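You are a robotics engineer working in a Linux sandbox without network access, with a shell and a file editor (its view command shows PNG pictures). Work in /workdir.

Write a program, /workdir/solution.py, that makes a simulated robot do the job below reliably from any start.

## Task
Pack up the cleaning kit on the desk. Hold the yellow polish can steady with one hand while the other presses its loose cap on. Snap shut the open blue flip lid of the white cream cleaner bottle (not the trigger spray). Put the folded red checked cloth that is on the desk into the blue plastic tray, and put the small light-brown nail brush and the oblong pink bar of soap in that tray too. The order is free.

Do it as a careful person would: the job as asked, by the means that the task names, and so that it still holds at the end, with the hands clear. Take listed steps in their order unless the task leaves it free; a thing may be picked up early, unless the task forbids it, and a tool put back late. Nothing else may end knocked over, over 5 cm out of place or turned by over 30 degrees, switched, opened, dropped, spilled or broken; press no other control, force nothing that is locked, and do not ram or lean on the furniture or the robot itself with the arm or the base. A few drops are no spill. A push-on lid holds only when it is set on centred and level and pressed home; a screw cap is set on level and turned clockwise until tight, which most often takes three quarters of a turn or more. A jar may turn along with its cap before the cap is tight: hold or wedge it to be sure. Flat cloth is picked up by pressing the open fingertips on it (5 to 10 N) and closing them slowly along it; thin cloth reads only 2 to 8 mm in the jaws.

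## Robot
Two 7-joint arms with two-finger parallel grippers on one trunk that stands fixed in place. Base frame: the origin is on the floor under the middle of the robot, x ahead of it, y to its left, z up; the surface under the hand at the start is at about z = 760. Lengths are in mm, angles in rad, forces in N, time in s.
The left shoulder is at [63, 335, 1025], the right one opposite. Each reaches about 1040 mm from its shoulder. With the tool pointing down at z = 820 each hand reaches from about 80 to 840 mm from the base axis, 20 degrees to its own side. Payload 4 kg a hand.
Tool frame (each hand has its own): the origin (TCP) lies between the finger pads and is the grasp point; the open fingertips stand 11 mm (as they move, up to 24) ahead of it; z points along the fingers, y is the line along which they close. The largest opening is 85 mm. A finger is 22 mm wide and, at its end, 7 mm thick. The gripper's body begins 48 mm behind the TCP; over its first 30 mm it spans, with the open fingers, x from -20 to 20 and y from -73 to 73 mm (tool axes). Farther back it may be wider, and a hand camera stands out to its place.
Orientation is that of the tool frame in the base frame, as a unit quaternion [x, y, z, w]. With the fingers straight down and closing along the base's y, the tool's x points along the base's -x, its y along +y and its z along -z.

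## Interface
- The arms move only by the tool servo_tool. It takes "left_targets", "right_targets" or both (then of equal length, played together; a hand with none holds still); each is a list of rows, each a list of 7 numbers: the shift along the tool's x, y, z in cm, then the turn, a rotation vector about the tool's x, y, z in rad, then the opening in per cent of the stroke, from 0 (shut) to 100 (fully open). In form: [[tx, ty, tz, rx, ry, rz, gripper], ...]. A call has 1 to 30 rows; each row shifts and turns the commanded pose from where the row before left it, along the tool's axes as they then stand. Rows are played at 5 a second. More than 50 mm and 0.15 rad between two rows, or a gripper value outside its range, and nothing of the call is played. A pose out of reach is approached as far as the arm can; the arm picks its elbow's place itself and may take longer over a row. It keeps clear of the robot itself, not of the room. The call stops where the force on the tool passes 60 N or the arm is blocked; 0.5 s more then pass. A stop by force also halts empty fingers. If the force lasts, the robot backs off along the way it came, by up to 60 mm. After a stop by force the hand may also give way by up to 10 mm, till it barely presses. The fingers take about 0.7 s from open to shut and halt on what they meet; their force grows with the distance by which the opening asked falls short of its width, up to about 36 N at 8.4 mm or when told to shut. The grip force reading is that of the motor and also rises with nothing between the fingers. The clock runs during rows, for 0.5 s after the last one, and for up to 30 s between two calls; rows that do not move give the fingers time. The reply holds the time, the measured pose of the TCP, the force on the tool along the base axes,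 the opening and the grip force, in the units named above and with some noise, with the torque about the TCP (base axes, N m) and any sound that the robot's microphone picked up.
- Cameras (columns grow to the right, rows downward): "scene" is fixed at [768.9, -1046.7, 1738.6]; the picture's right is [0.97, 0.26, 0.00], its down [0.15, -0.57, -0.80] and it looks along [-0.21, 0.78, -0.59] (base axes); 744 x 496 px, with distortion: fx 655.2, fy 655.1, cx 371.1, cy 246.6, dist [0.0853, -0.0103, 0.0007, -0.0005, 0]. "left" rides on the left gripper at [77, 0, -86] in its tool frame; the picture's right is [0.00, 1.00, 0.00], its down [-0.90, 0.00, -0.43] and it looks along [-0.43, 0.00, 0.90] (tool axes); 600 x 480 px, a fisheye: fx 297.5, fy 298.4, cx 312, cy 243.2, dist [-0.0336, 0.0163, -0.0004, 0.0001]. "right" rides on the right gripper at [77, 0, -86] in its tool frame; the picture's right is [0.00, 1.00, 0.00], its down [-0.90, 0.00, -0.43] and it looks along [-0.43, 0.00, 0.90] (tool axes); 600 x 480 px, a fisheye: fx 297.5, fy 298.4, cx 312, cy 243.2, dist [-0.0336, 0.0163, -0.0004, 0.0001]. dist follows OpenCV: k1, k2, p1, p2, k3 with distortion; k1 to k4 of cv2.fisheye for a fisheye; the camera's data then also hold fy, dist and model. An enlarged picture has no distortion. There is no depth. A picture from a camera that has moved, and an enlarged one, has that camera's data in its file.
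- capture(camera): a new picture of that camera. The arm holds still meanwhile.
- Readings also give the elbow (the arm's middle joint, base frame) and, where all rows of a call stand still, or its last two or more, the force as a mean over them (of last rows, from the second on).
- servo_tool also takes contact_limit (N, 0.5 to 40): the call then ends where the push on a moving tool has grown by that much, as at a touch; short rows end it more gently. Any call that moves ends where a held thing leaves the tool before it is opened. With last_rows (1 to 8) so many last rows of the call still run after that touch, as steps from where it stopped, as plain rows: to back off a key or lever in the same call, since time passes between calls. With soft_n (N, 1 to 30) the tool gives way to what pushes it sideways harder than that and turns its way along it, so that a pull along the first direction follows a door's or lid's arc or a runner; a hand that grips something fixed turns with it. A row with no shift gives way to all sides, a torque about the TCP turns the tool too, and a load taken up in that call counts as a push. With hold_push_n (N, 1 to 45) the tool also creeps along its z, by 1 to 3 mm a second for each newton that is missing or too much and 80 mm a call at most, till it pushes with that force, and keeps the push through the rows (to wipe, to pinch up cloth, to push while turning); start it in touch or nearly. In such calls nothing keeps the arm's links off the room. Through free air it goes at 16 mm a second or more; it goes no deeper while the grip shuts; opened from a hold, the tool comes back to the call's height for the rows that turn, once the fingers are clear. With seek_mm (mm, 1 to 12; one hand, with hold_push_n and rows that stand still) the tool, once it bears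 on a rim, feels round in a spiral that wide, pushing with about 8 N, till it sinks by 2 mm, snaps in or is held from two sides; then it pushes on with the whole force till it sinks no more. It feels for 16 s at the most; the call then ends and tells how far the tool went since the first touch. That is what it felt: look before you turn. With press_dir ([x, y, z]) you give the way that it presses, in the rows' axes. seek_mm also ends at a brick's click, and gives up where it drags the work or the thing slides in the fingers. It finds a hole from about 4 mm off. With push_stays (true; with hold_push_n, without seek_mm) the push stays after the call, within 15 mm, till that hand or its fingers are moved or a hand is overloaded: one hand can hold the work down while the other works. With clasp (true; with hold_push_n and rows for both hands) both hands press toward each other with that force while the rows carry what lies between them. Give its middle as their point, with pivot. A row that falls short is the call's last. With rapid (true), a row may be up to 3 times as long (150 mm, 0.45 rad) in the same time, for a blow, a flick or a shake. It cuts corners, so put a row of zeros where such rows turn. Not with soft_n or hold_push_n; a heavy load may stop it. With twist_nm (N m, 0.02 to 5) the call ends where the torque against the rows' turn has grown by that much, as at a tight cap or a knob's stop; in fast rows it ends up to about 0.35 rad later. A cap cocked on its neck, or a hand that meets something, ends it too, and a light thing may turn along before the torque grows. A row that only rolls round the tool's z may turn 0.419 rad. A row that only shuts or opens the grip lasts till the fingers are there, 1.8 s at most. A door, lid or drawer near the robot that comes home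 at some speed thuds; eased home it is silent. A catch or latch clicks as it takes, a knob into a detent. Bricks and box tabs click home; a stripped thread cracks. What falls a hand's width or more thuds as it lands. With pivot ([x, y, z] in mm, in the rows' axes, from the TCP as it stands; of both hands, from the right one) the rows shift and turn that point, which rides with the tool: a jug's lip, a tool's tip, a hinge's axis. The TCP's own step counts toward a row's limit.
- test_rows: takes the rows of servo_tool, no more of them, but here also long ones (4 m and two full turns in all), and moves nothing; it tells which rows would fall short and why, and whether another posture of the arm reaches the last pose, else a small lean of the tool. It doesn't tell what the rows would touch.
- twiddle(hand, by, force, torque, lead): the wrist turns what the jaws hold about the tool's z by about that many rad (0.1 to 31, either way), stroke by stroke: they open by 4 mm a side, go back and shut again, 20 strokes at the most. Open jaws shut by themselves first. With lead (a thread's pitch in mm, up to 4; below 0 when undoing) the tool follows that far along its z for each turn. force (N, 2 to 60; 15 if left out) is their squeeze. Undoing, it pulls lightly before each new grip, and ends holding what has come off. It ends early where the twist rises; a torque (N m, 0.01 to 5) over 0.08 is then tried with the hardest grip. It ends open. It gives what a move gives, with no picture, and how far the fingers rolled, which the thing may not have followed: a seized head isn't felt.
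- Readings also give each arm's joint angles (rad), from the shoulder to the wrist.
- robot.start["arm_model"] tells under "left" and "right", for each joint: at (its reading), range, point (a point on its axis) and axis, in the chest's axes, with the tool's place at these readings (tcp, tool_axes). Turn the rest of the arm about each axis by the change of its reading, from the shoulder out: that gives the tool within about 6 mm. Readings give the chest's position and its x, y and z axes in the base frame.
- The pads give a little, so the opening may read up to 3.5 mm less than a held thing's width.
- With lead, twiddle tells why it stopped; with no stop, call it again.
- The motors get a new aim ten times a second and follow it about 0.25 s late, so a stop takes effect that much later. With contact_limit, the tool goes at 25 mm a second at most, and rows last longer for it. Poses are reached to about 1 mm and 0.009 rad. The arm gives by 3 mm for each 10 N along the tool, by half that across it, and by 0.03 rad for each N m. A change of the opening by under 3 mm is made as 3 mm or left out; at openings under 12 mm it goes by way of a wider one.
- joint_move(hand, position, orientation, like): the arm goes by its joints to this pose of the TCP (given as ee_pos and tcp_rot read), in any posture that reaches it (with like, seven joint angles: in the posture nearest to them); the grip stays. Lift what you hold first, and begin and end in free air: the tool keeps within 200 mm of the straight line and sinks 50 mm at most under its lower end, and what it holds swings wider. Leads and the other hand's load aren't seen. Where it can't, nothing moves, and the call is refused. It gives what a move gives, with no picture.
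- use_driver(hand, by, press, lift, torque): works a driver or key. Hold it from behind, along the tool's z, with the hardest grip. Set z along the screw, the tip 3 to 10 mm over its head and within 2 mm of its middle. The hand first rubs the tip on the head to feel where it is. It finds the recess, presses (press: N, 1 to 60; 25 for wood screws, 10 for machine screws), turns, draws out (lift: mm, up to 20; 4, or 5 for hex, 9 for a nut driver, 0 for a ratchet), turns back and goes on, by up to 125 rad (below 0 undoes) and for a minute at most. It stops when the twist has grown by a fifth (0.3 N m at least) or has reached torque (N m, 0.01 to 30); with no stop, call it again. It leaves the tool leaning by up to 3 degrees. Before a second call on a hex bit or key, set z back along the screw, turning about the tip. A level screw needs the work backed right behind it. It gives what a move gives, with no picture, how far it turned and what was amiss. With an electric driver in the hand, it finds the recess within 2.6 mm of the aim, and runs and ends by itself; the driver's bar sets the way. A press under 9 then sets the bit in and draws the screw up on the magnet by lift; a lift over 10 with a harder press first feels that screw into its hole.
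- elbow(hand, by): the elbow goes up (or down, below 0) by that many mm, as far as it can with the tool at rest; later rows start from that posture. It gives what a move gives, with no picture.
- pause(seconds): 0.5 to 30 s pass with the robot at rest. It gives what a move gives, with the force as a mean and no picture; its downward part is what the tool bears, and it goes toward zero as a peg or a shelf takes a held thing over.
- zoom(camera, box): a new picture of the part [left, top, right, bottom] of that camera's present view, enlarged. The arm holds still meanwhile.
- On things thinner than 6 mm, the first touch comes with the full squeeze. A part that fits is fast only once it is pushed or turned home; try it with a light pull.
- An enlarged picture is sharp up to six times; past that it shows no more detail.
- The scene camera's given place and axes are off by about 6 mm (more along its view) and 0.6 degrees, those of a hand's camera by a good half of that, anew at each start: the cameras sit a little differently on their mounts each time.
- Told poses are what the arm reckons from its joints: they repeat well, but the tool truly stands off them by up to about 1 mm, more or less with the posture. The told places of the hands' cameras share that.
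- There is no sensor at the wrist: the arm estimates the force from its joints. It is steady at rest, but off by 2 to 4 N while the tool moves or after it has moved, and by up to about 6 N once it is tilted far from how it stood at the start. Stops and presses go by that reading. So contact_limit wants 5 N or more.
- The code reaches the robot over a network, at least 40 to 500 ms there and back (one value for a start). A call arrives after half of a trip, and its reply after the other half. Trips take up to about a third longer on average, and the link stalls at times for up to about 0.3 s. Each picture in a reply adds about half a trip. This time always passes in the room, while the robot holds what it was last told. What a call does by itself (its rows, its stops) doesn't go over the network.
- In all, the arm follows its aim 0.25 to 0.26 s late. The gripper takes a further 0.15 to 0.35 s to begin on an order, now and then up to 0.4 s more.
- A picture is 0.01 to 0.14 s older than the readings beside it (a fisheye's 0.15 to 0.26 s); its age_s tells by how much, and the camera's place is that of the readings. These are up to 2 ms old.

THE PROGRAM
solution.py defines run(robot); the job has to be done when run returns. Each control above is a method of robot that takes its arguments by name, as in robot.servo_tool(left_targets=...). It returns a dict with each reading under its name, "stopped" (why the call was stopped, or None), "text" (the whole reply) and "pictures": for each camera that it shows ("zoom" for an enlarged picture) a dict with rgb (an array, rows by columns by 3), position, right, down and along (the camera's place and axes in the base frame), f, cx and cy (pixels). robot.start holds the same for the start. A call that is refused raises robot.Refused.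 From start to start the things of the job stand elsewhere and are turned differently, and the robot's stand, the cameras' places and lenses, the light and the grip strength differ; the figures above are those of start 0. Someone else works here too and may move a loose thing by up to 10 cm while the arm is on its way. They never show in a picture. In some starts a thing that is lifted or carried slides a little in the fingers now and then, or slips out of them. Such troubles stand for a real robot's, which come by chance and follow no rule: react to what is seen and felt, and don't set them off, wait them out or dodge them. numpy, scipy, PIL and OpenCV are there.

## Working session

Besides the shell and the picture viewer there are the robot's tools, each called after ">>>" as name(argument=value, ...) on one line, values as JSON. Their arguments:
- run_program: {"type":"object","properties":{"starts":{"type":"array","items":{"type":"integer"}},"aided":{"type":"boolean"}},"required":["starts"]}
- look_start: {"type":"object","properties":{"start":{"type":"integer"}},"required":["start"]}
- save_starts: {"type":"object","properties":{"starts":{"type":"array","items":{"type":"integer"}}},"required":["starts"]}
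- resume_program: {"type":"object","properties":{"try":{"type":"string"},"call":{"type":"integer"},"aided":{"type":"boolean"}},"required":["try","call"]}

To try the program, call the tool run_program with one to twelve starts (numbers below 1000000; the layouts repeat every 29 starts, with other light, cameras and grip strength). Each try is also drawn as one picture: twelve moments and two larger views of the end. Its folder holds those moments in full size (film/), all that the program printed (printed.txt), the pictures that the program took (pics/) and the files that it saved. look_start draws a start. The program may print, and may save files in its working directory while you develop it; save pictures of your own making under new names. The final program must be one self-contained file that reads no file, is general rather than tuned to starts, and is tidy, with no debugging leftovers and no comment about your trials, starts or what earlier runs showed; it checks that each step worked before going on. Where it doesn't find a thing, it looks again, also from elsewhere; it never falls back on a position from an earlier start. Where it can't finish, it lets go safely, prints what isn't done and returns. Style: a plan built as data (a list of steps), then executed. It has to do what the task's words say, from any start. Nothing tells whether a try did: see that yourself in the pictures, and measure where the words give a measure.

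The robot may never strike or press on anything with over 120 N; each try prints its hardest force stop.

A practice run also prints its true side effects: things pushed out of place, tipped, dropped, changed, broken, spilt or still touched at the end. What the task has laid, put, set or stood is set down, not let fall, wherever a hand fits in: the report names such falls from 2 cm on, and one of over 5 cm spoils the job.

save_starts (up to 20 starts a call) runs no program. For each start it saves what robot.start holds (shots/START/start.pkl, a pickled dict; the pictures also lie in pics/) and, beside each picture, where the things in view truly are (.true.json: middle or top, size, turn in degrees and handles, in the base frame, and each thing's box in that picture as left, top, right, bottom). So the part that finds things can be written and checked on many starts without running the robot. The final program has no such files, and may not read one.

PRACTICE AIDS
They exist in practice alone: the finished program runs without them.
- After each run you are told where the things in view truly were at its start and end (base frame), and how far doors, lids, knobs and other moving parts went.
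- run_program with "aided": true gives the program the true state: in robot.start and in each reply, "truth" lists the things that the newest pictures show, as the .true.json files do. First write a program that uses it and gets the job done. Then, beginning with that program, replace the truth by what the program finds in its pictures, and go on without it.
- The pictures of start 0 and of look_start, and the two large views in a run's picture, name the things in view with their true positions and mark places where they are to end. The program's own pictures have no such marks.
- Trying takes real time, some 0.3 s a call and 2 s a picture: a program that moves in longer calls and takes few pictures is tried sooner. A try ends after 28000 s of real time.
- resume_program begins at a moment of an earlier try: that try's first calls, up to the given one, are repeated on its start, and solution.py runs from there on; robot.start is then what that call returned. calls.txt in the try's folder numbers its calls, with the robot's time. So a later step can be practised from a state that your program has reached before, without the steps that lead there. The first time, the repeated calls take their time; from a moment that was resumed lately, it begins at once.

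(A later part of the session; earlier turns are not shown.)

View /workdir/view/a.png

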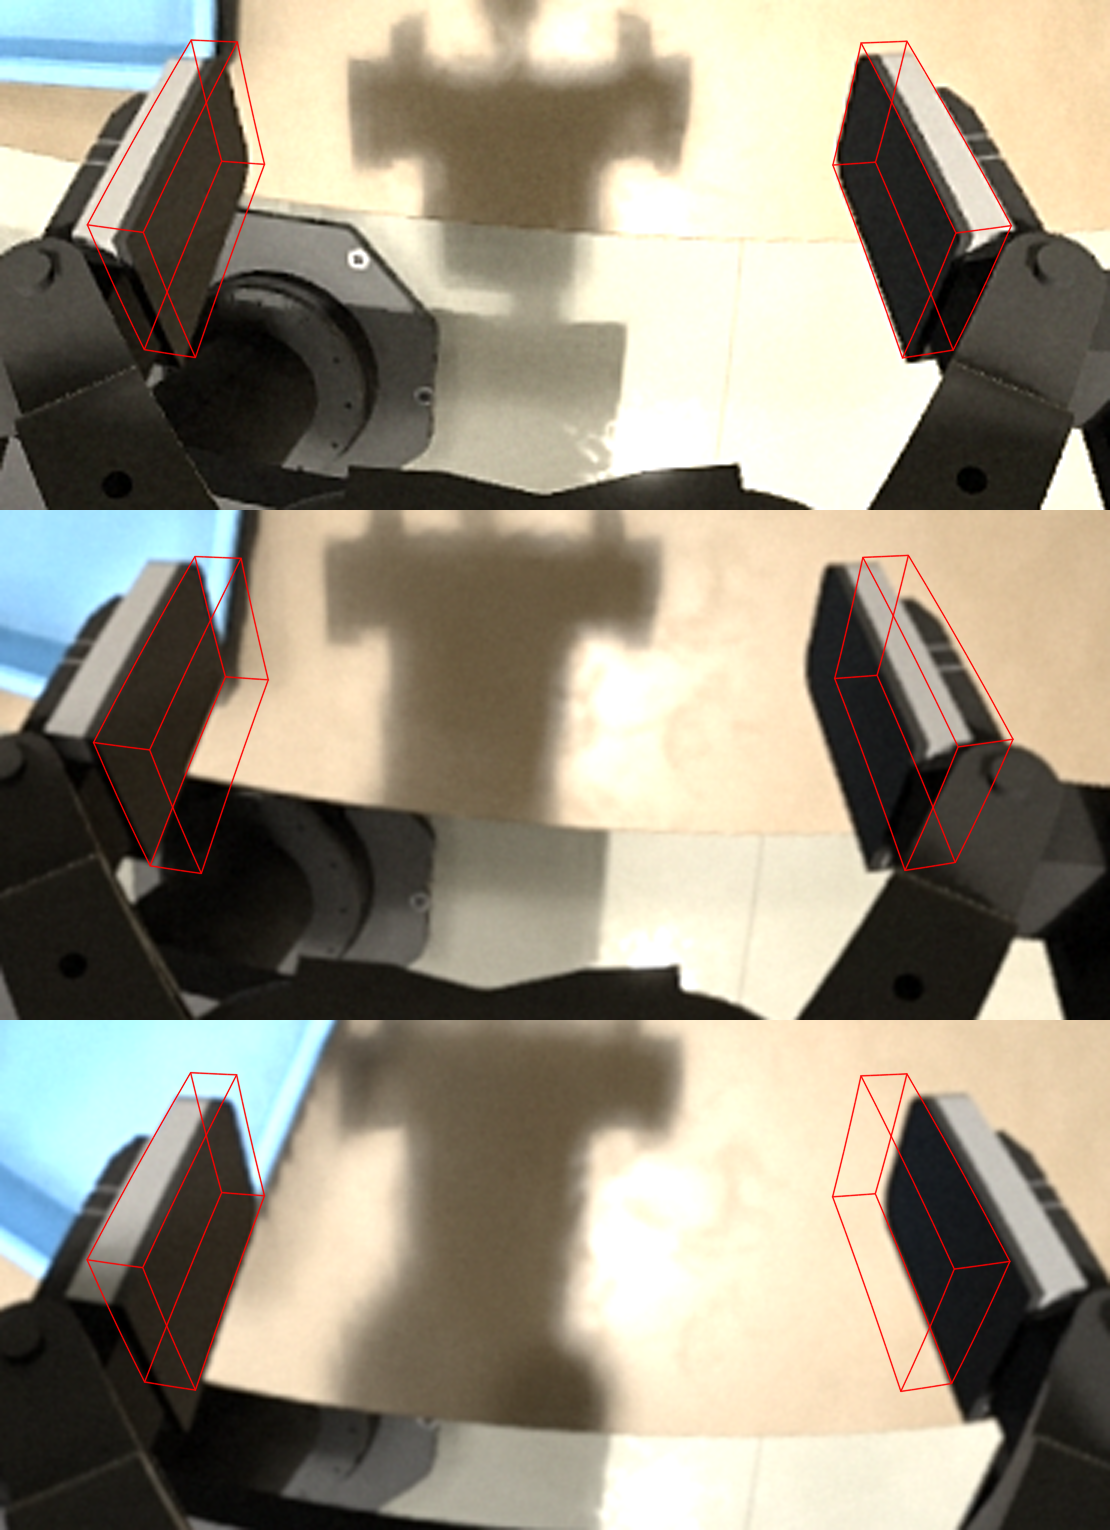

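```bash
cd /workdir; wc -l dev/*.py; cat dev/build.sh; cat dev/p1_base.py dev/p2_vision.py
```

```text
    41 dev/colstat.py
    63 dev/debug.py
    18 dev/e1.py
    43 dev/e2.py
    39 dev/e3.py
    32 dev/e4.py
    31 dev/e5.py
     7 dev/e6.py
    22 dev/e7.py
     4 dev/ed.py
  1410 dev/final.py
    20 dev/handview.py
    89 dev/lib0.py
   212 dev/p1_base.py
   324 dev/p2_vision.py
   161 dev/p3_arm.py
    46 dev/p4_clutter.py
   193 dev/p5_desk.py
   474 dev/p6_skills.py
     9 dev/pt2.py
    57 dev/ptest.py
     9 dev/v1.py
     6 dev/v2.py
    10 dev/v3.py
    14 dev/v4.py
     9 dev/v5.py
    15 dev/v6.py
    26 dev/vlib.py
    14 dev/vt2.py
    19 dev/vt3.py
    16 dev/vt4.py
     6 dev/vt5.py
    47 dev/vt6.py
     3 dev/vt7.py
    16 dev/vt8.py
    17 dev/vt9.py
    26 dev/vtest0.py
    32 dev/vtest1.py
    25 dev/vtest2.py
  3605 total
#!/bin/bash
cd /workdir
cat dev/p1_base.py dev/p2_vision.py dev/p4_clutter.py dev/p3_arm.py dev/p5_desk.py dev/p6_skills.py > dev/final.py
if [ "$1" = "final" ]; then cp dev/final.py solution.py; else cat dev/final.py dev/debug.py $1 > solution.py; fi
python3 -c "import ast;ast.parse(open('solution.py').read())" && wc -l dev/final.py
"""Pack up the cleaning kit: shut the flip lid, fill the tray and cap the polish can.

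Things are found by laying their outlines over colour maps of the pictures.  Hand poses are
picked from many candidates by reach and by clearance, and every step is checked by touch,
sound or sight before the next begins.  Lengths are in mm, angles in rad, forces in N.
"""
import itertools
import math
from dataclasses import dataclass, field, replace
from functools import partial

import cv2
import numpy as np
from scipy import ndimage
from scipy.spatial.distance import cdist
from scipy.spatial.transform import Rotation

DESK = 760.0
UP = np.array([0.0, 0.0, 1.0])
rad = np.radians


class Trouble(Exception):
    """A step did not go as it should; it is begun again from a fresh look."""


# --------------------------------------------------------------------------- geometry

def unit(v):
    return v / np.linalg.norm(v, axis=-1, keepdims=True)


def spin(axis, angle):
    """Rotation matrices about a coordinate axis (0, 1 or 2), one for each angle."""
    angle = np.asarray(angle, float)
    i, j = (axis + 1) % 3, (axis + 2) % 3
    m = np.zeros(angle.shape + (3, 3))
    m[..., axis, axis] = 1
    m[..., i, i] = m[..., j, j] = np.cos(angle)
    m[..., j, i], m[..., i, j] = np.sin(angle), -np.sin(angle)
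    return m


def facing(heading, pitch, bank=0.0):
    """Tool axes with the camera toward heading and the fingers swung that way from straight
    down by pitch; bank tips the line along which they close."""
    return spin(2, heading) @ spin(0, bank) @ spin(1, -np.asarray(pitch)) @ np.diag([1.0, -1.0, -1.0])


def grid(*axes):
    """Every combination of the axes' values, as one flat array for each axis."""
    return [a.ravel() for a in np.meshgrid(*axes, indexing="ij")]


def wrapped(angle, period=2 * math.pi):
    return (angle + period / 2) % period - period / 2


@dataclass
class Pose:
    """One pose of a tool, or an array of them."""
    p: np.ndarray
    R: np.ndarray

    def __getitem__(self, index):
        return Pose(self.p[index], self.R[index])

    def shifted(self, by):
        return Pose(self.p + by, self.R)

    def raised(self, mm):
        return self.shifted(mm * UP)

    def backed(self, mm):
        return self.shifted(-mm * self.R[..., 2])

    def carry(self, points):
        """Points given in the tool's axes, in the base frame."""
        return self.p[..., None, :] + points @ np.swapaxes(self.R, -1, -2)

    def attitude(self):
        """The heading and the pitch, as facing takes them."""
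        return math.atan2(self.R[0, 1], -self.R[1, 1]), math.atan2(self.R[2, 0], -self.R[2, 2])

    def turn_to(self, other):
        """The rotation vector that leads to another pose, in this one's axes."""
        return Rotation.from_matrix(np.swapaxes(self.R, -1, -2) @ other.R).as_rotvec()

    def gap(self, other):
        """The distance and the angle to another pose."""
        return np.linalg.norm(other.p - self.p, axis=-1), np.linalg.norm(self.turn_to(other), axis=-1)

    def toward(self, other, count):
        """This many poses, evenly spaced from this one to another, along a new first axis."""
        turns = np.linspace(0, self.turn_to(other), count)
        turns = Rotation.from_rotvec(turns.reshape(-1, 3)).as_matrix().reshape(turns.shape + (3,))
        return Pose(np.linspace(self.p, other.p, count), self.R @ turns)


def turned_about(point, R):
    """Poses that share one point."""
    return Pose(np.tile(point, (len(R), 1)), R)


# --------------------------------------------------------------------------- the things

SIZES = {"tray": (303, 255, 60), "cloth": (190, 190, 30), "soap": (87, 57, 30), "brush": (95, 36, 34),
         "can": (57, 57, 195), "cap": (57, 57, 52), "bottle": (46, 80, 205)}
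CORNERS = {"tray": 24, "cloth": 10, "soap": 23, "brush": 10, "can": 28.5, "cap": 28.5, "bottle": 18}
TRAY_FLOOR = np.array([128.0, 104.0])   # half sizes of its flat inside
BAND = (146.0, 160.0)                   # heights between which the can is yellow all round
CAP_SEAT = 164.0                        # height of the seated cap's rim over the can's foot
HINGE = np.array([20.0, 0.0, 207.0])    # of the flip lid, in the bottle's axes
LID_TOP = 8.0                           # the lid's outer face stands this far off the hinge


@dataclass
class Thing:
    kind: str
    foot: np.ndarray                    # middle of its underside
    yaw: float = 0.0                    # of its length; of the bottle, toward the hinge
    lid: float = 0.0                    # how far the bottle's lid stands open
    lean: np.ndarray = field(default_factory=lambda: np.zeros(2))
    extent: tuple = None                # the cloth's size as it lies

    @property
    def size(self):
        return self.extent or SIZES[self.kind]

    @property
    def axes(self):
        return spin(0, self.lean[0]) @ spin(1, self.lean[1]) @ spin(2, self.yaw)

    def local(self, points):
        return (points - self.foot) @ self.axes

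    def placed(self, points):
        return self.foot + points @ self.axes.T


def ring(length, width, corner, z):
    """Points round a level rectangle with rounded corners."""
    a = rad(np.arange(4.5, 360, 9))
    way = np.column_stack([np.cos(a), np.sin(a)])
    xy = np.sign(way) * (np.array([length, width]) / 2 - corner) + corner * way
    return np.column_stack([xy, np.full(len(a), z)])


def body(kind, *levels):
    """Points of a convex solid: the kind's ground plan, drawn in by some mm at each height."""
    length, width, _ = SIZES[kind]
    return np.vstack([ring(length - 2 * d, width - 2 * d, max(CORNERS[kind] - d, 1), z) for z, d in levels])


def disc(radius, low, high):
    return np.vstack([ring(2 * radius, 2 * radius, radius, z) for z in (low, high)])


SHAPES = {"tray": body("tray", (60, 0), (54, 0), (0, 22)),
          "hollow": body("tray", (60, 28), (5, 32)),
          "soap": body("soap", (0, 10), (5, 2.5), (15, 0), (25, 2.5), (30, 10)),
          "brush": body("brush", (14, 0), (30, 0), (34, 3)),
          "cap": body("cap", (0, 1), (49, 1.5), (52, 4)),
          "label": disc(28, 5, BAND[0]), "band": disc(28, *BAND),
          "dome": body("can", (BAND[1], 0.5), (172, 3.5), (184, 13), (195, 21)),
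          "can": body("can", (0, 0), (165, 0), (195, 20)),
          "bottle": body("bottle", (0, 0), (165, 0), (190, 12)),
          "shoulder": body("bottle", (135, 0), (160, 1), (186, 10)),
          "neck": disc(19.3, 190, 205),
          "lid": disc(19.3, -2, LID_TOP) - [20, 0, 0]}
# A part is all in its thing's colour, partly so, white or grey, or holds other things.
PLAIN, MIXED, PALE, ROOMY = (1, 0, 0, 0), (0, 1, 0, 0), (0, 0, 1, 0), (0, 0, 0, 1)
PAINT = {"tray": (("tray", PLAIN), ("hollow", ROOMY)),
         "can": (("label", MIXED), ("band", PLAIN), ("dome", PALE))}


def coloured_parts(thing):
    """The convex parts that show the thing's colour, in the order in which they cover each other."""
    if thing.kind == "bottle":
        lid = HINGE + SHAPES["lid"] @ spin(1, thing.lid).T
        parts = [(SHAPES["shoulder"], PALE), (SHAPES["neck"], PLAIN), (lid, PLAIN)]
    else:
        parts = [(SHAPES[name], paint) for name, paint in PAINT.get(thing.kind, [(thing.kind, PLAIN)])]
    return [(thing.placed(points), paint) for points, paint in parts]


def plan_distance(local, half, corner):
    """Signed distance from a rectangle with rounded corners."""
    d = np.abs(local[..., :2]) - (np.asarray(half) - corner)
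    return np.linalg.norm(np.maximum(d, 0), axis=-1) + np.minimum(d.max(axis=-1), 0) - corner


def column_distance(beside, above):
    """Signed distance from an upright column, given those from its side and from its top."""
    return np.hypot(np.maximum(beside, 0), np.maximum(above, 0)) + np.minimum(np.maximum(beside, above), 0)


def distance(thing, points):
    """Signed distance of points from a thing."""
    local = thing.local(points)
    z = local[..., 2]
    length, width, height = thing.size
    beside = plan_distance(local, (length / 2, width / 2), CORNERS[thing.kind])
    if thing.kind == "tray":
        inside = plan_distance(local, TRAY_FLOOR, 12) - np.clip(z, 0, height) / 6
        return column_distance(np.maximum(beside, -inside), z - height)
    if thing.kind == "bottle":
        lid = column_distance(plan_distance(local - [15, 0, 0], (36, 22), 15), z - 250)
        return np.minimum(column_distance(beside, z - 195), lid)
    if thing.kind == "can":
        return np.minimum(column_distance(beside, z - 175), column_distance(beside + 13, z - height))
    return column_distance(beside, z - height)


# --------------------------------------------------------------------------- pictures

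def between(x, low, high, soft):
    """1 well inside the range and 0 well outside it."""
    return np.clip(np.minimum(x - low, high - x) / soft + 0.5, 0, 1)


# A view's u and v are log(R/G) and log(B/G), less those of the desk in the same camera.
def pink(c):
    return between(c.u - 0.08 * c.shade, 0.09, 0.42, 0.05) * between(c.v - 0.35 * c.u + 0.11 * c.shade, 0.105, 0.3, 0.03)


def red(c):
    return between(c.u, 0.02, 1.2, 0.04) * between(c.v - 0.14 * c.u, 0.055, 0.175, 0.03)


def wood(c):
    return between(c.u + 0.2 * c.v, 0.04, 0.22, 0.03) * between(c.v, -0.62, -0.11, 0.06)


def yellow(c):
    return between(c.u + 0.1 * c.v, -0.18, 0.05, 0.04) * between(c.v, -9, -0.27, 0.2)


def deep_yellow(c):
    return between(c.u + 0.1 * c.v, -0.3, 0.07, 0.04) * between(c.v, -9, -0.55, 0.25)


def light_blue(c):
    return between(c.u, -1.0, -0.24, 0.08) * between(c.v + 0.55 * c.u, 0.0, 0.265, 0.04)


def dark_blue(c):
    return between(c.u, -2.5, -0.13, 0.05) * between(c.v + 0.4 * c.u + 0.6 * np.maximum(c.u + 0.33, 0), 0.335, 1.5, 0.05)


def white(c):
    return between(c.u, -0.17, -0.035, 0.03) * between(c.v, 0.04, 0.25, 0.04)


def desk_brown(c):
    return between(c.u, -0.045, 0.06, 0.02) * between(c.v, -0.12, 0.06, 0.02)


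COLOURS = {"tray": light_blue, "cloth": red, "soap": pink, "brush": wood, "can": yellow,
           "cap": deep_yellow, "bottle": dark_blue}
TALL = ("can", "cap", "bottle")         # things that may hide others


class View:
    """A picture with its camera's geometry and its colour maps."""

    def __init__(self, picture, tint=None, balls=None):
        self.origin = np.array(picture["position"], float)
        self.axes = Rotation.from_matrix([picture["right"], picture["down"], picture["along"]]).as_matrix()
        self.focal = np.array([picture["f"], picture.get("fy", picture["f"])])
        self.centre = np.array([picture["cx"], picture["cy"]]) - 0.5
        self.fisheye = picture.get("model") == "fisheye"
        self.dist = np.array(picture.get("dist", np.zeros(5)), float)
        rgb = cv2.GaussianBlur(np.asarray(picture["rgb"], np.float32), (0, 0), 0.8) + 4
        self.light, self.yellowness = rgb.mean(axis=2), rgb[..., 1] - rgb[..., 2]
        self.u, self.v = np.log(rgb[..., 0] / rgb[..., 1]), np.log(rgb[..., 2] / rgb[..., 1])
        self.tint = self.desk_tint() if tint is None else tint
        self.u -= self.tint[0]
        self.v -= self.tint[1]
        self.shade = np.clip(2.4 - 3 * self.light / self.tint[2], 0, 1)
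        self.glare = np.clip(5 * self.light / self.tint[2] - 6.3, 0, 1)
        self.lit = np.clip((self.light - 16) / 10, 0, 1)
        self.open = self.lit * self.free_of(balls)
        self.maps = {}

    def project(self, points):
        q = (points - self.origin) @ self.axes.T
        k = self.dist
        if self.fisheye:
            r = np.hypot(q[..., :1], q[..., 1:2]) + 1e-9
            t = np.arctan2(r, q[..., 2:])
            flat = q[..., :2] / r * t * np.polyval([k[3], k[2], k[1], k[0], 1], t * t)
        else:
            flat = q[..., :2] / np.maximum(q[..., 2:], 1e-3)
            r2 = np.minimum((flat ** 2).sum(axis=-1, keepdims=True), 3)
            flat = flat * np.polyval([k[4], k[1], k[0], 1], r2)
        return flat * self.focal + self.centre

    def rays(self, pixels):
        flat = (pixels - self.centre) / self.focal
        k = self.dist
        r = t = np.linalg.norm(flat, axis=-1, keepdims=True) + 1e-9
        for _ in range(6):
            t = r / np.polyval([k[3], k[2], k[1], k[0], 1] if self.fisheye else [k[4], k[1], k[0], 1], t * t)
        t = t if self.fisheye else np.arctan(t)
        return np.concatenate([flat / r * np.sin(t), np.cos(t)], axis=-1) @ self.axes

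    def sample(self, image, points):
        """The image where a two-dimensional array of points shows; 0 beyond its edges."""
        return cv2.remap(image.astype(np.float32), self.project(points).astype(np.float32), None, cv2.INTER_LINEAR)

    def desk_tint(self):
        """The bare desk's u, v and brightness."""
        colours = self.sample(np.dstack([self.u, self.v, self.light]), level(DESK, (400, 900), (-600, 400), 10))
        colours = colours[(colours[..., 0] > 0) & (colours[..., 1] < 0) & (colours[..., 2] > 45)]
        return colours[np.linalg.norm((colours - np.median(colours, axis=0))[:, :2], axis=1) < 0.05].mean(axis=0)

    def free_of(self, balls):
        """1 where the picture is not covered by the balls (x, y, z, radius) that stand for the robot."""
        height, width = self.light.shape
        if balls is None:
            return np.ones((height, width), np.float32)
        rays = self.rays(np.dstack(np.meshgrid(np.arange(1.5, width, 4), np.arange(1.5, height, 4))))
        offset = balls[:, :3] - self.origin
        far = np.linalg.norm(offset, axis=1)
        ahead = (far > balls[:, 3] + 25) & (offset @ self.axes[2] > 0)
        edge = np.sqrt(1 - ((balls[ahead, 3] + 1.5) / far[ahead]) ** 2)
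        covered = (rays @ unit(offset[ahead]).T > edge).any(axis=-1)
        return cv2.resize(1 - covered.astype(np.float32), (width, height))

    def colour(self, test):
        if test not in self.maps:
            self.maps[test] = (test(self) * self.lit).astype(np.float32)
        return self.maps[test]


def level(z, xs, ys, step):
    """A level grid of points; its rows run along x."""
    x, y = np.meshgrid(np.arange(*xs, step), np.arange(*ys, step), indexing="ij")
    return np.dstack([x, y, np.full(x.shape, z)]).astype(float)


class Window:
    """The part of a view round a thing, redrawn without distortion, to lay the thing's outline on."""
    PIXELS = 200

    def __init__(self, view, thing, others, slack):
        points = np.vstack([part for part, _ in coloured_parts(thing)])
        middle = points.mean(axis=0)
        self.origin, self.far = view.origin, np.linalg.norm(middle - view.origin)
        along = unit(unit(points - view.origin).mean(axis=0))
        across = unit(np.cross(view.axes[1], along))
        self.axes = np.array([across, np.cross(along, across), along])
        q = (points - view.origin) @ self.axes.T
        half = min(np.abs(q[:, :2] / np.maximum(q[:, 2:], 1)).max() + slack / self.far, 1.5)
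        self.focal = self.PIXELS / 2 / half
        ticks = (np.arange(self.PIXELS) - self.PIXELS / 2) / self.focal
        spots = view.origin + np.dstack([*np.meshgrid(ticks, ticks), np.ones((self.PIXELS,) * 2)]) @ self.axes
        free = 1 - self.cover([other.placed(SHAPES[other.kind]) for other in others if other.kind in TALL])
        seen = view.sample(view.open, spots) * free
        self.shows = view.sample(view.colour(COLOURS[thing.kind]), spots) * free
        pale = view.sample(view.colour(white), spots) * seen
        lacks = seen * (1 - self.shows) * (1 - 0.85 * view.sample(view.glare, spots))
        self.hits = np.dstack([self.shows, 0.5 * self.shows + 0.1 * pale, 0.5 * pale, self.shows])
        self.misses = np.dstack([lacks, 0.3 * lacks * (1 - pale), 0.5 * (seen - pale + self.shows), 0 * lacks])
        self.worth = self.hits - self.misses

    def paint(self, parts):
        image = np.zeros((self.PIXELS, self.PIXELS, 4), np.float32)
        for points, paint in parts:
            q = (points - self.origin) @ self.axes.T
            if q[:, 2].min() > 5:
                pixels = np.clip(q[:, :2] / q[:, 2:] * self.focal + self.PIXELS / 2, -2000, 2000)
                cv2.fillConvexPoly(image, cv2.convexHull(np.round(pixels * 16).astype(np.int32)), paint, shift=4)
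        return image

    def cover(self, solids):
        return self.paint([(points, PLAIN) for points in solids])[..., 0]

    def match(self, parts):
        """Area (mm2) of the outline that shows the colour, less the area that plainly does not."""
        return float(np.vdot(self.paint(parts), self.worth)) * (self.far / self.focal) ** 2

    def tally(self, parts):
        """For each paint, the area (mm2) that is as it should be, the area that is not, and the whole."""
        image, whole = self.paint(parts), self.cover([points for points, _ in parts])
        rim = cv2.distanceTransform((whole == 0).astype(np.uint8), cv2.DIST_L2, 3) < 12 * self.focal / self.far
        hits, misses = ((image * maps).sum(axis=(0, 1)) for maps in (self.hits, self.misses))
        areas = image.sum(axis=(0, 1))
        misses[0] += np.vdot(rim - whole, self.shows) * areas[0] / max(whole.sum(), 1)
        return np.array([hits, misses, areas]) * (self.far / self.focal) ** 2


# --------------------------------------------------------------------------- finding things

FREEDOMS = {"tray": "xyw", "soap": "xyw", "brush": "xyw", "can": "xy", "cap": "xy", "bottle": "xywl"}
LEVERS = {"tray": 130, "soap": 35, "brush": 35, "cap": 28, "bottle": 25}
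# Circles on which a thing shows these colours however it is turned: radius, height, and 1 if they face outward.
PROBES = {"tray": [(light_blue, 110, 50, 0)], "soap": [(pink, 15, 18, 0)], "brush": [(wood, 10, 26, 0)],
          "cap": [(deep_yellow, 15, 30, 0)], "bottle": [(dark_blue, 10, 200, 0), (white, 24, 165, 0)],
          "can": [(yellow, 28, 152, 1), (white, 12, 178, 0)]}
AGREEMENT = {"tray": 0.55, "soap": 0.7, "brush": 0.5, "can": 0.4, "cap": 0.6, "bottle": 0.55}


def nudged(thing, freedom, mm):
    """The thing shifted (x, y, z), turned (w), tipped (a, b) or with its lid swung (l)."""
    if freedom in "xyz":
        return replace(thing, foot=thing.foot + mm * np.eye(3)["xyz".index(freedom)])
    angle = mm / LEVERS[thing.kind]
    if freedom == "w":
        return replace(thing, yaw=thing.yaw + angle)
    if freedom == "l":
        return replace(thing, lid=float(np.clip(thing.lid + angle, 0, rad(150))))
    return replace(thing, lean=thing.lean + angle * np.eye(2)["ab".index(freedom)])


def match(thing, windows):
    parts = coloured_parts(thing)
    return sum(window.match(parts) for window in windows)


def fitted(thing, windows, freedoms, steps):
    """The pose near this one whose outline fits the windows best."""
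    moves = [((f, sign),) for f in freedoms for sign in (1, -1)]
    moves += [((f, s), (g, t)) for f, g in itertools.combinations(freedoms, 2) for s in (1, -1) for t in (1, -1)]
    best = match(thing, windows)
    for step in steps:
        for _ in range(25):
            for move in moves:
                trial = thing
                for freedom, sign in move:
                    trial = nudged(trial, freedom, sign * step)
                score = match(trial, windows)
                if score > best:
                    thing, best = trial, score
                    moves.insert(0, moves.pop(moves.index(move)))
                    break
            else:
                break
    return thing


def agreement(thing, windows):
    """How well the colours fill the outline and end there (0 to 1), and how much of it was seen."""
    hits, misses, areas = sum(window.tally(coloured_parts(thing)) for window in windows)
    one_view = areas / len(windows) + 1
    shares = hits / (hits + misses + 0.05 * one_view)
    quality = (shares[0] * shares[2]) ** 0.5 if thing.kind in ("can", "bottle") else shares[0]
    return quality, (hits[0] + misses[0]) / one_view[0]


def likely_places(kind, views, xs, ys):
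    """Where on the desk the views show the kind's colours, the likeliest first."""
    spots = level(DESK, xs, ys, 8)
    score = 1
    for test, radius, height, outward in PROBES[kind]:
        shows, seen = 0, 1.5
        for view in views:
            maps = np.dstack([view.colour(test), np.maximum(view.open * (1 - 0.85 * view.glare), view.colour(test))])
            toward = unit(view.origin - spots - height * UP)
            for probe in ring(2 * radius, 2 * radius, radius, height)[::5]:
                weight = np.clip(2 * toward[..., :2] @ probe[:2] / radius - 0.3, 0, 1) if outward else 1
                layers = view.sample(maps, spots + probe)
                shows, seen = shows + weight * layers[..., 0], seen + weight * layers[..., 1]
        score = score * ndimage.gaussian_filter(shows / seen, 0.8) ** (1 / len(PROBES[kind]))
    peaks = (score == ndimage.maximum_filter(score, 7)) & (score > max(0.08, 0.4 * score.max()))
    return spots[peaks][np.argsort(-score[peaks])[:5]]


def first_guesses(kind, foot):
    """Groups of poses at this place; the best of each group is worth fitting."""
    if kind == "bottle":
        return [[Thing(kind, foot, rad(quarter + yaw), rad(lid)) for yaw in (-30, 0, 30) for lid in lids]
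                for quarter in (0, 90, 180, 270) for lids in ((0, 20), (55, 80, 110, 140))]
    if kind in ("can", "cap"):
        return [[Thing(kind, foot)]]
    return [[Thing(kind, foot, rad(quarter + yaw)) for yaw in range(0, 90, 15)] for quarter in (0, 90)]


def find(kind, views, others=(), near=None):
    """The thing of this kind in the views, or None; with near, only round that earlier sighting."""
    xs, ys = ((250, 1080), (-620, 600)) if near is None else [(c - 150, c + 150) for c in near.foot[:2]]
    if kind == "cloth":
        return find_cloth(views, xs, ys)
    starts = [(first_guesses(kind, foot), 0) for foot in likely_places(kind, views, xs, ys)]
    best, highest = None, -np.inf
    for groups, credit in starts if near is None else [([[near]], 0.15), *starts]:
        windows = [Window(view, groups[0][0], others, 45) for view in views]
        guesses = [max(group, key=lambda t: match(t, windows)) for group in groups]
        rough = [fitted(guess, windows, FREEDOMS[kind], (10, 4)) for guess in guesses]
        thing = max(rough, key=lambda t: match(t, windows))
        windows = [Window(view, thing, others, 20) for view in views]
        thing = fitted(thing, windows, FREEDOMS[kind], (2, 0.7))
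        quality, seen = agreement(thing, windows)
        score = match(thing, windows) if kind == "bottle" else quality + credit
        if quality + credit > AGREEMENT[kind] and seen > 0.2 and score > highest:
            best, highest = thing, score
    return best


def yellow_edge(view, guess, begins):
    """The middle of the level circle near guess at which the can's band ends, or the cap begins, seen
    from the side.  The bearings of the two flanks give the axis, the front gives the height."""
    radius = 27.0
    under, way = view.origin * [1, 1, 0] + guess[2] * UP, (guess - view.origin) * [1, 1, 0]
    far = np.linalg.norm(way)
    turns, rises = np.arange(-0.7, 0.7, 0.002), np.linspace(*((1, 11) if begins else (-15, -3)), 16)
    fan = under + spin(2, turns) @ unit(way) * math.sqrt(far ** 2 - radius ** 2)
    slope = ndimage.gaussian_filter1d(view.sample(view.yellowness, fan + rises[:, None, None] * UP).mean(axis=0), 2, order=1)
    middles, ranges = (turns[:, None] + turns) / 2, radius / np.sin(np.maximum(turns - turns[:, None], 1e-3) / 2)
    strength = np.sqrt(np.maximum(slope[:, None], 0) * np.maximum(-slope, 0))
    best = np.unravel_index(np.argmax(strength / (1 + (middles * far / 10) ** 2 + ((ranges - far) / 15) ** 2)), ranges.shape)
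    if strength[best] < 1.5 or abs(ranges[best] - far) > 25:
        raise Trouble("the yellow outline is not clear")
    ahead, rises = spin(2, middles[best]) @ unit(way), np.arange(-14, 14, 0.25)
    axis = under + ranges[best] * ahead
    front = axis - radius * spin(2, rad(np.arange(-50, 51, 5))) @ ahead + rises[:, None, None] * UP
    slope = ndimage.gaussian_filter1d(view.sample(view.yellowness, front).mean(axis=1), 3, order=1)
    return axis + rises[np.argmax(slope if begins else -slope)] * UP


def find_cloth(views, xs, ys):
    """The largest patch of red and white checks."""
    step = 4
    spots = level(DESK + 12, xs, ys, step)
    shows = sum(view.sample(view.colour(red), spots) for view in views)
    seen = sum(view.sample(np.maximum(view.open, view.colour(red)), spots) for view in views)
    mask = (ndimage.gaussian_filter(shows / (seen + 0.1), 1.2) > 0.4).astype(np.uint8)
    mask = cv2.morphologyEx(mask, cv2.MORPH_CLOSE, np.ones((3, 3)))
    mask = cv2.morphologyEx(mask, cv2.MORPH_OPEN, np.ones((4, 4)))
    contours = cv2.findContours(mask, cv2.RETR_EXTERNAL, cv2.CHAIN_APPROX_NONE)[0]
    patch = max(contours, key=cv2.contourArea, default=None)
    if patch is None or cv2.contourArea(patch) * step ** 2 < 95 ** 2:
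        return None
    middle, sides, angle = cv2.minAreaRect(spots[patch[:, 0, 1], patch[:, 0, 0], :2].astype(np.float32))
    return Thing("cloth", np.array([*middle, DESK]), rad(angle), extent=(*sides, SIZES["cloth"][2]))
```

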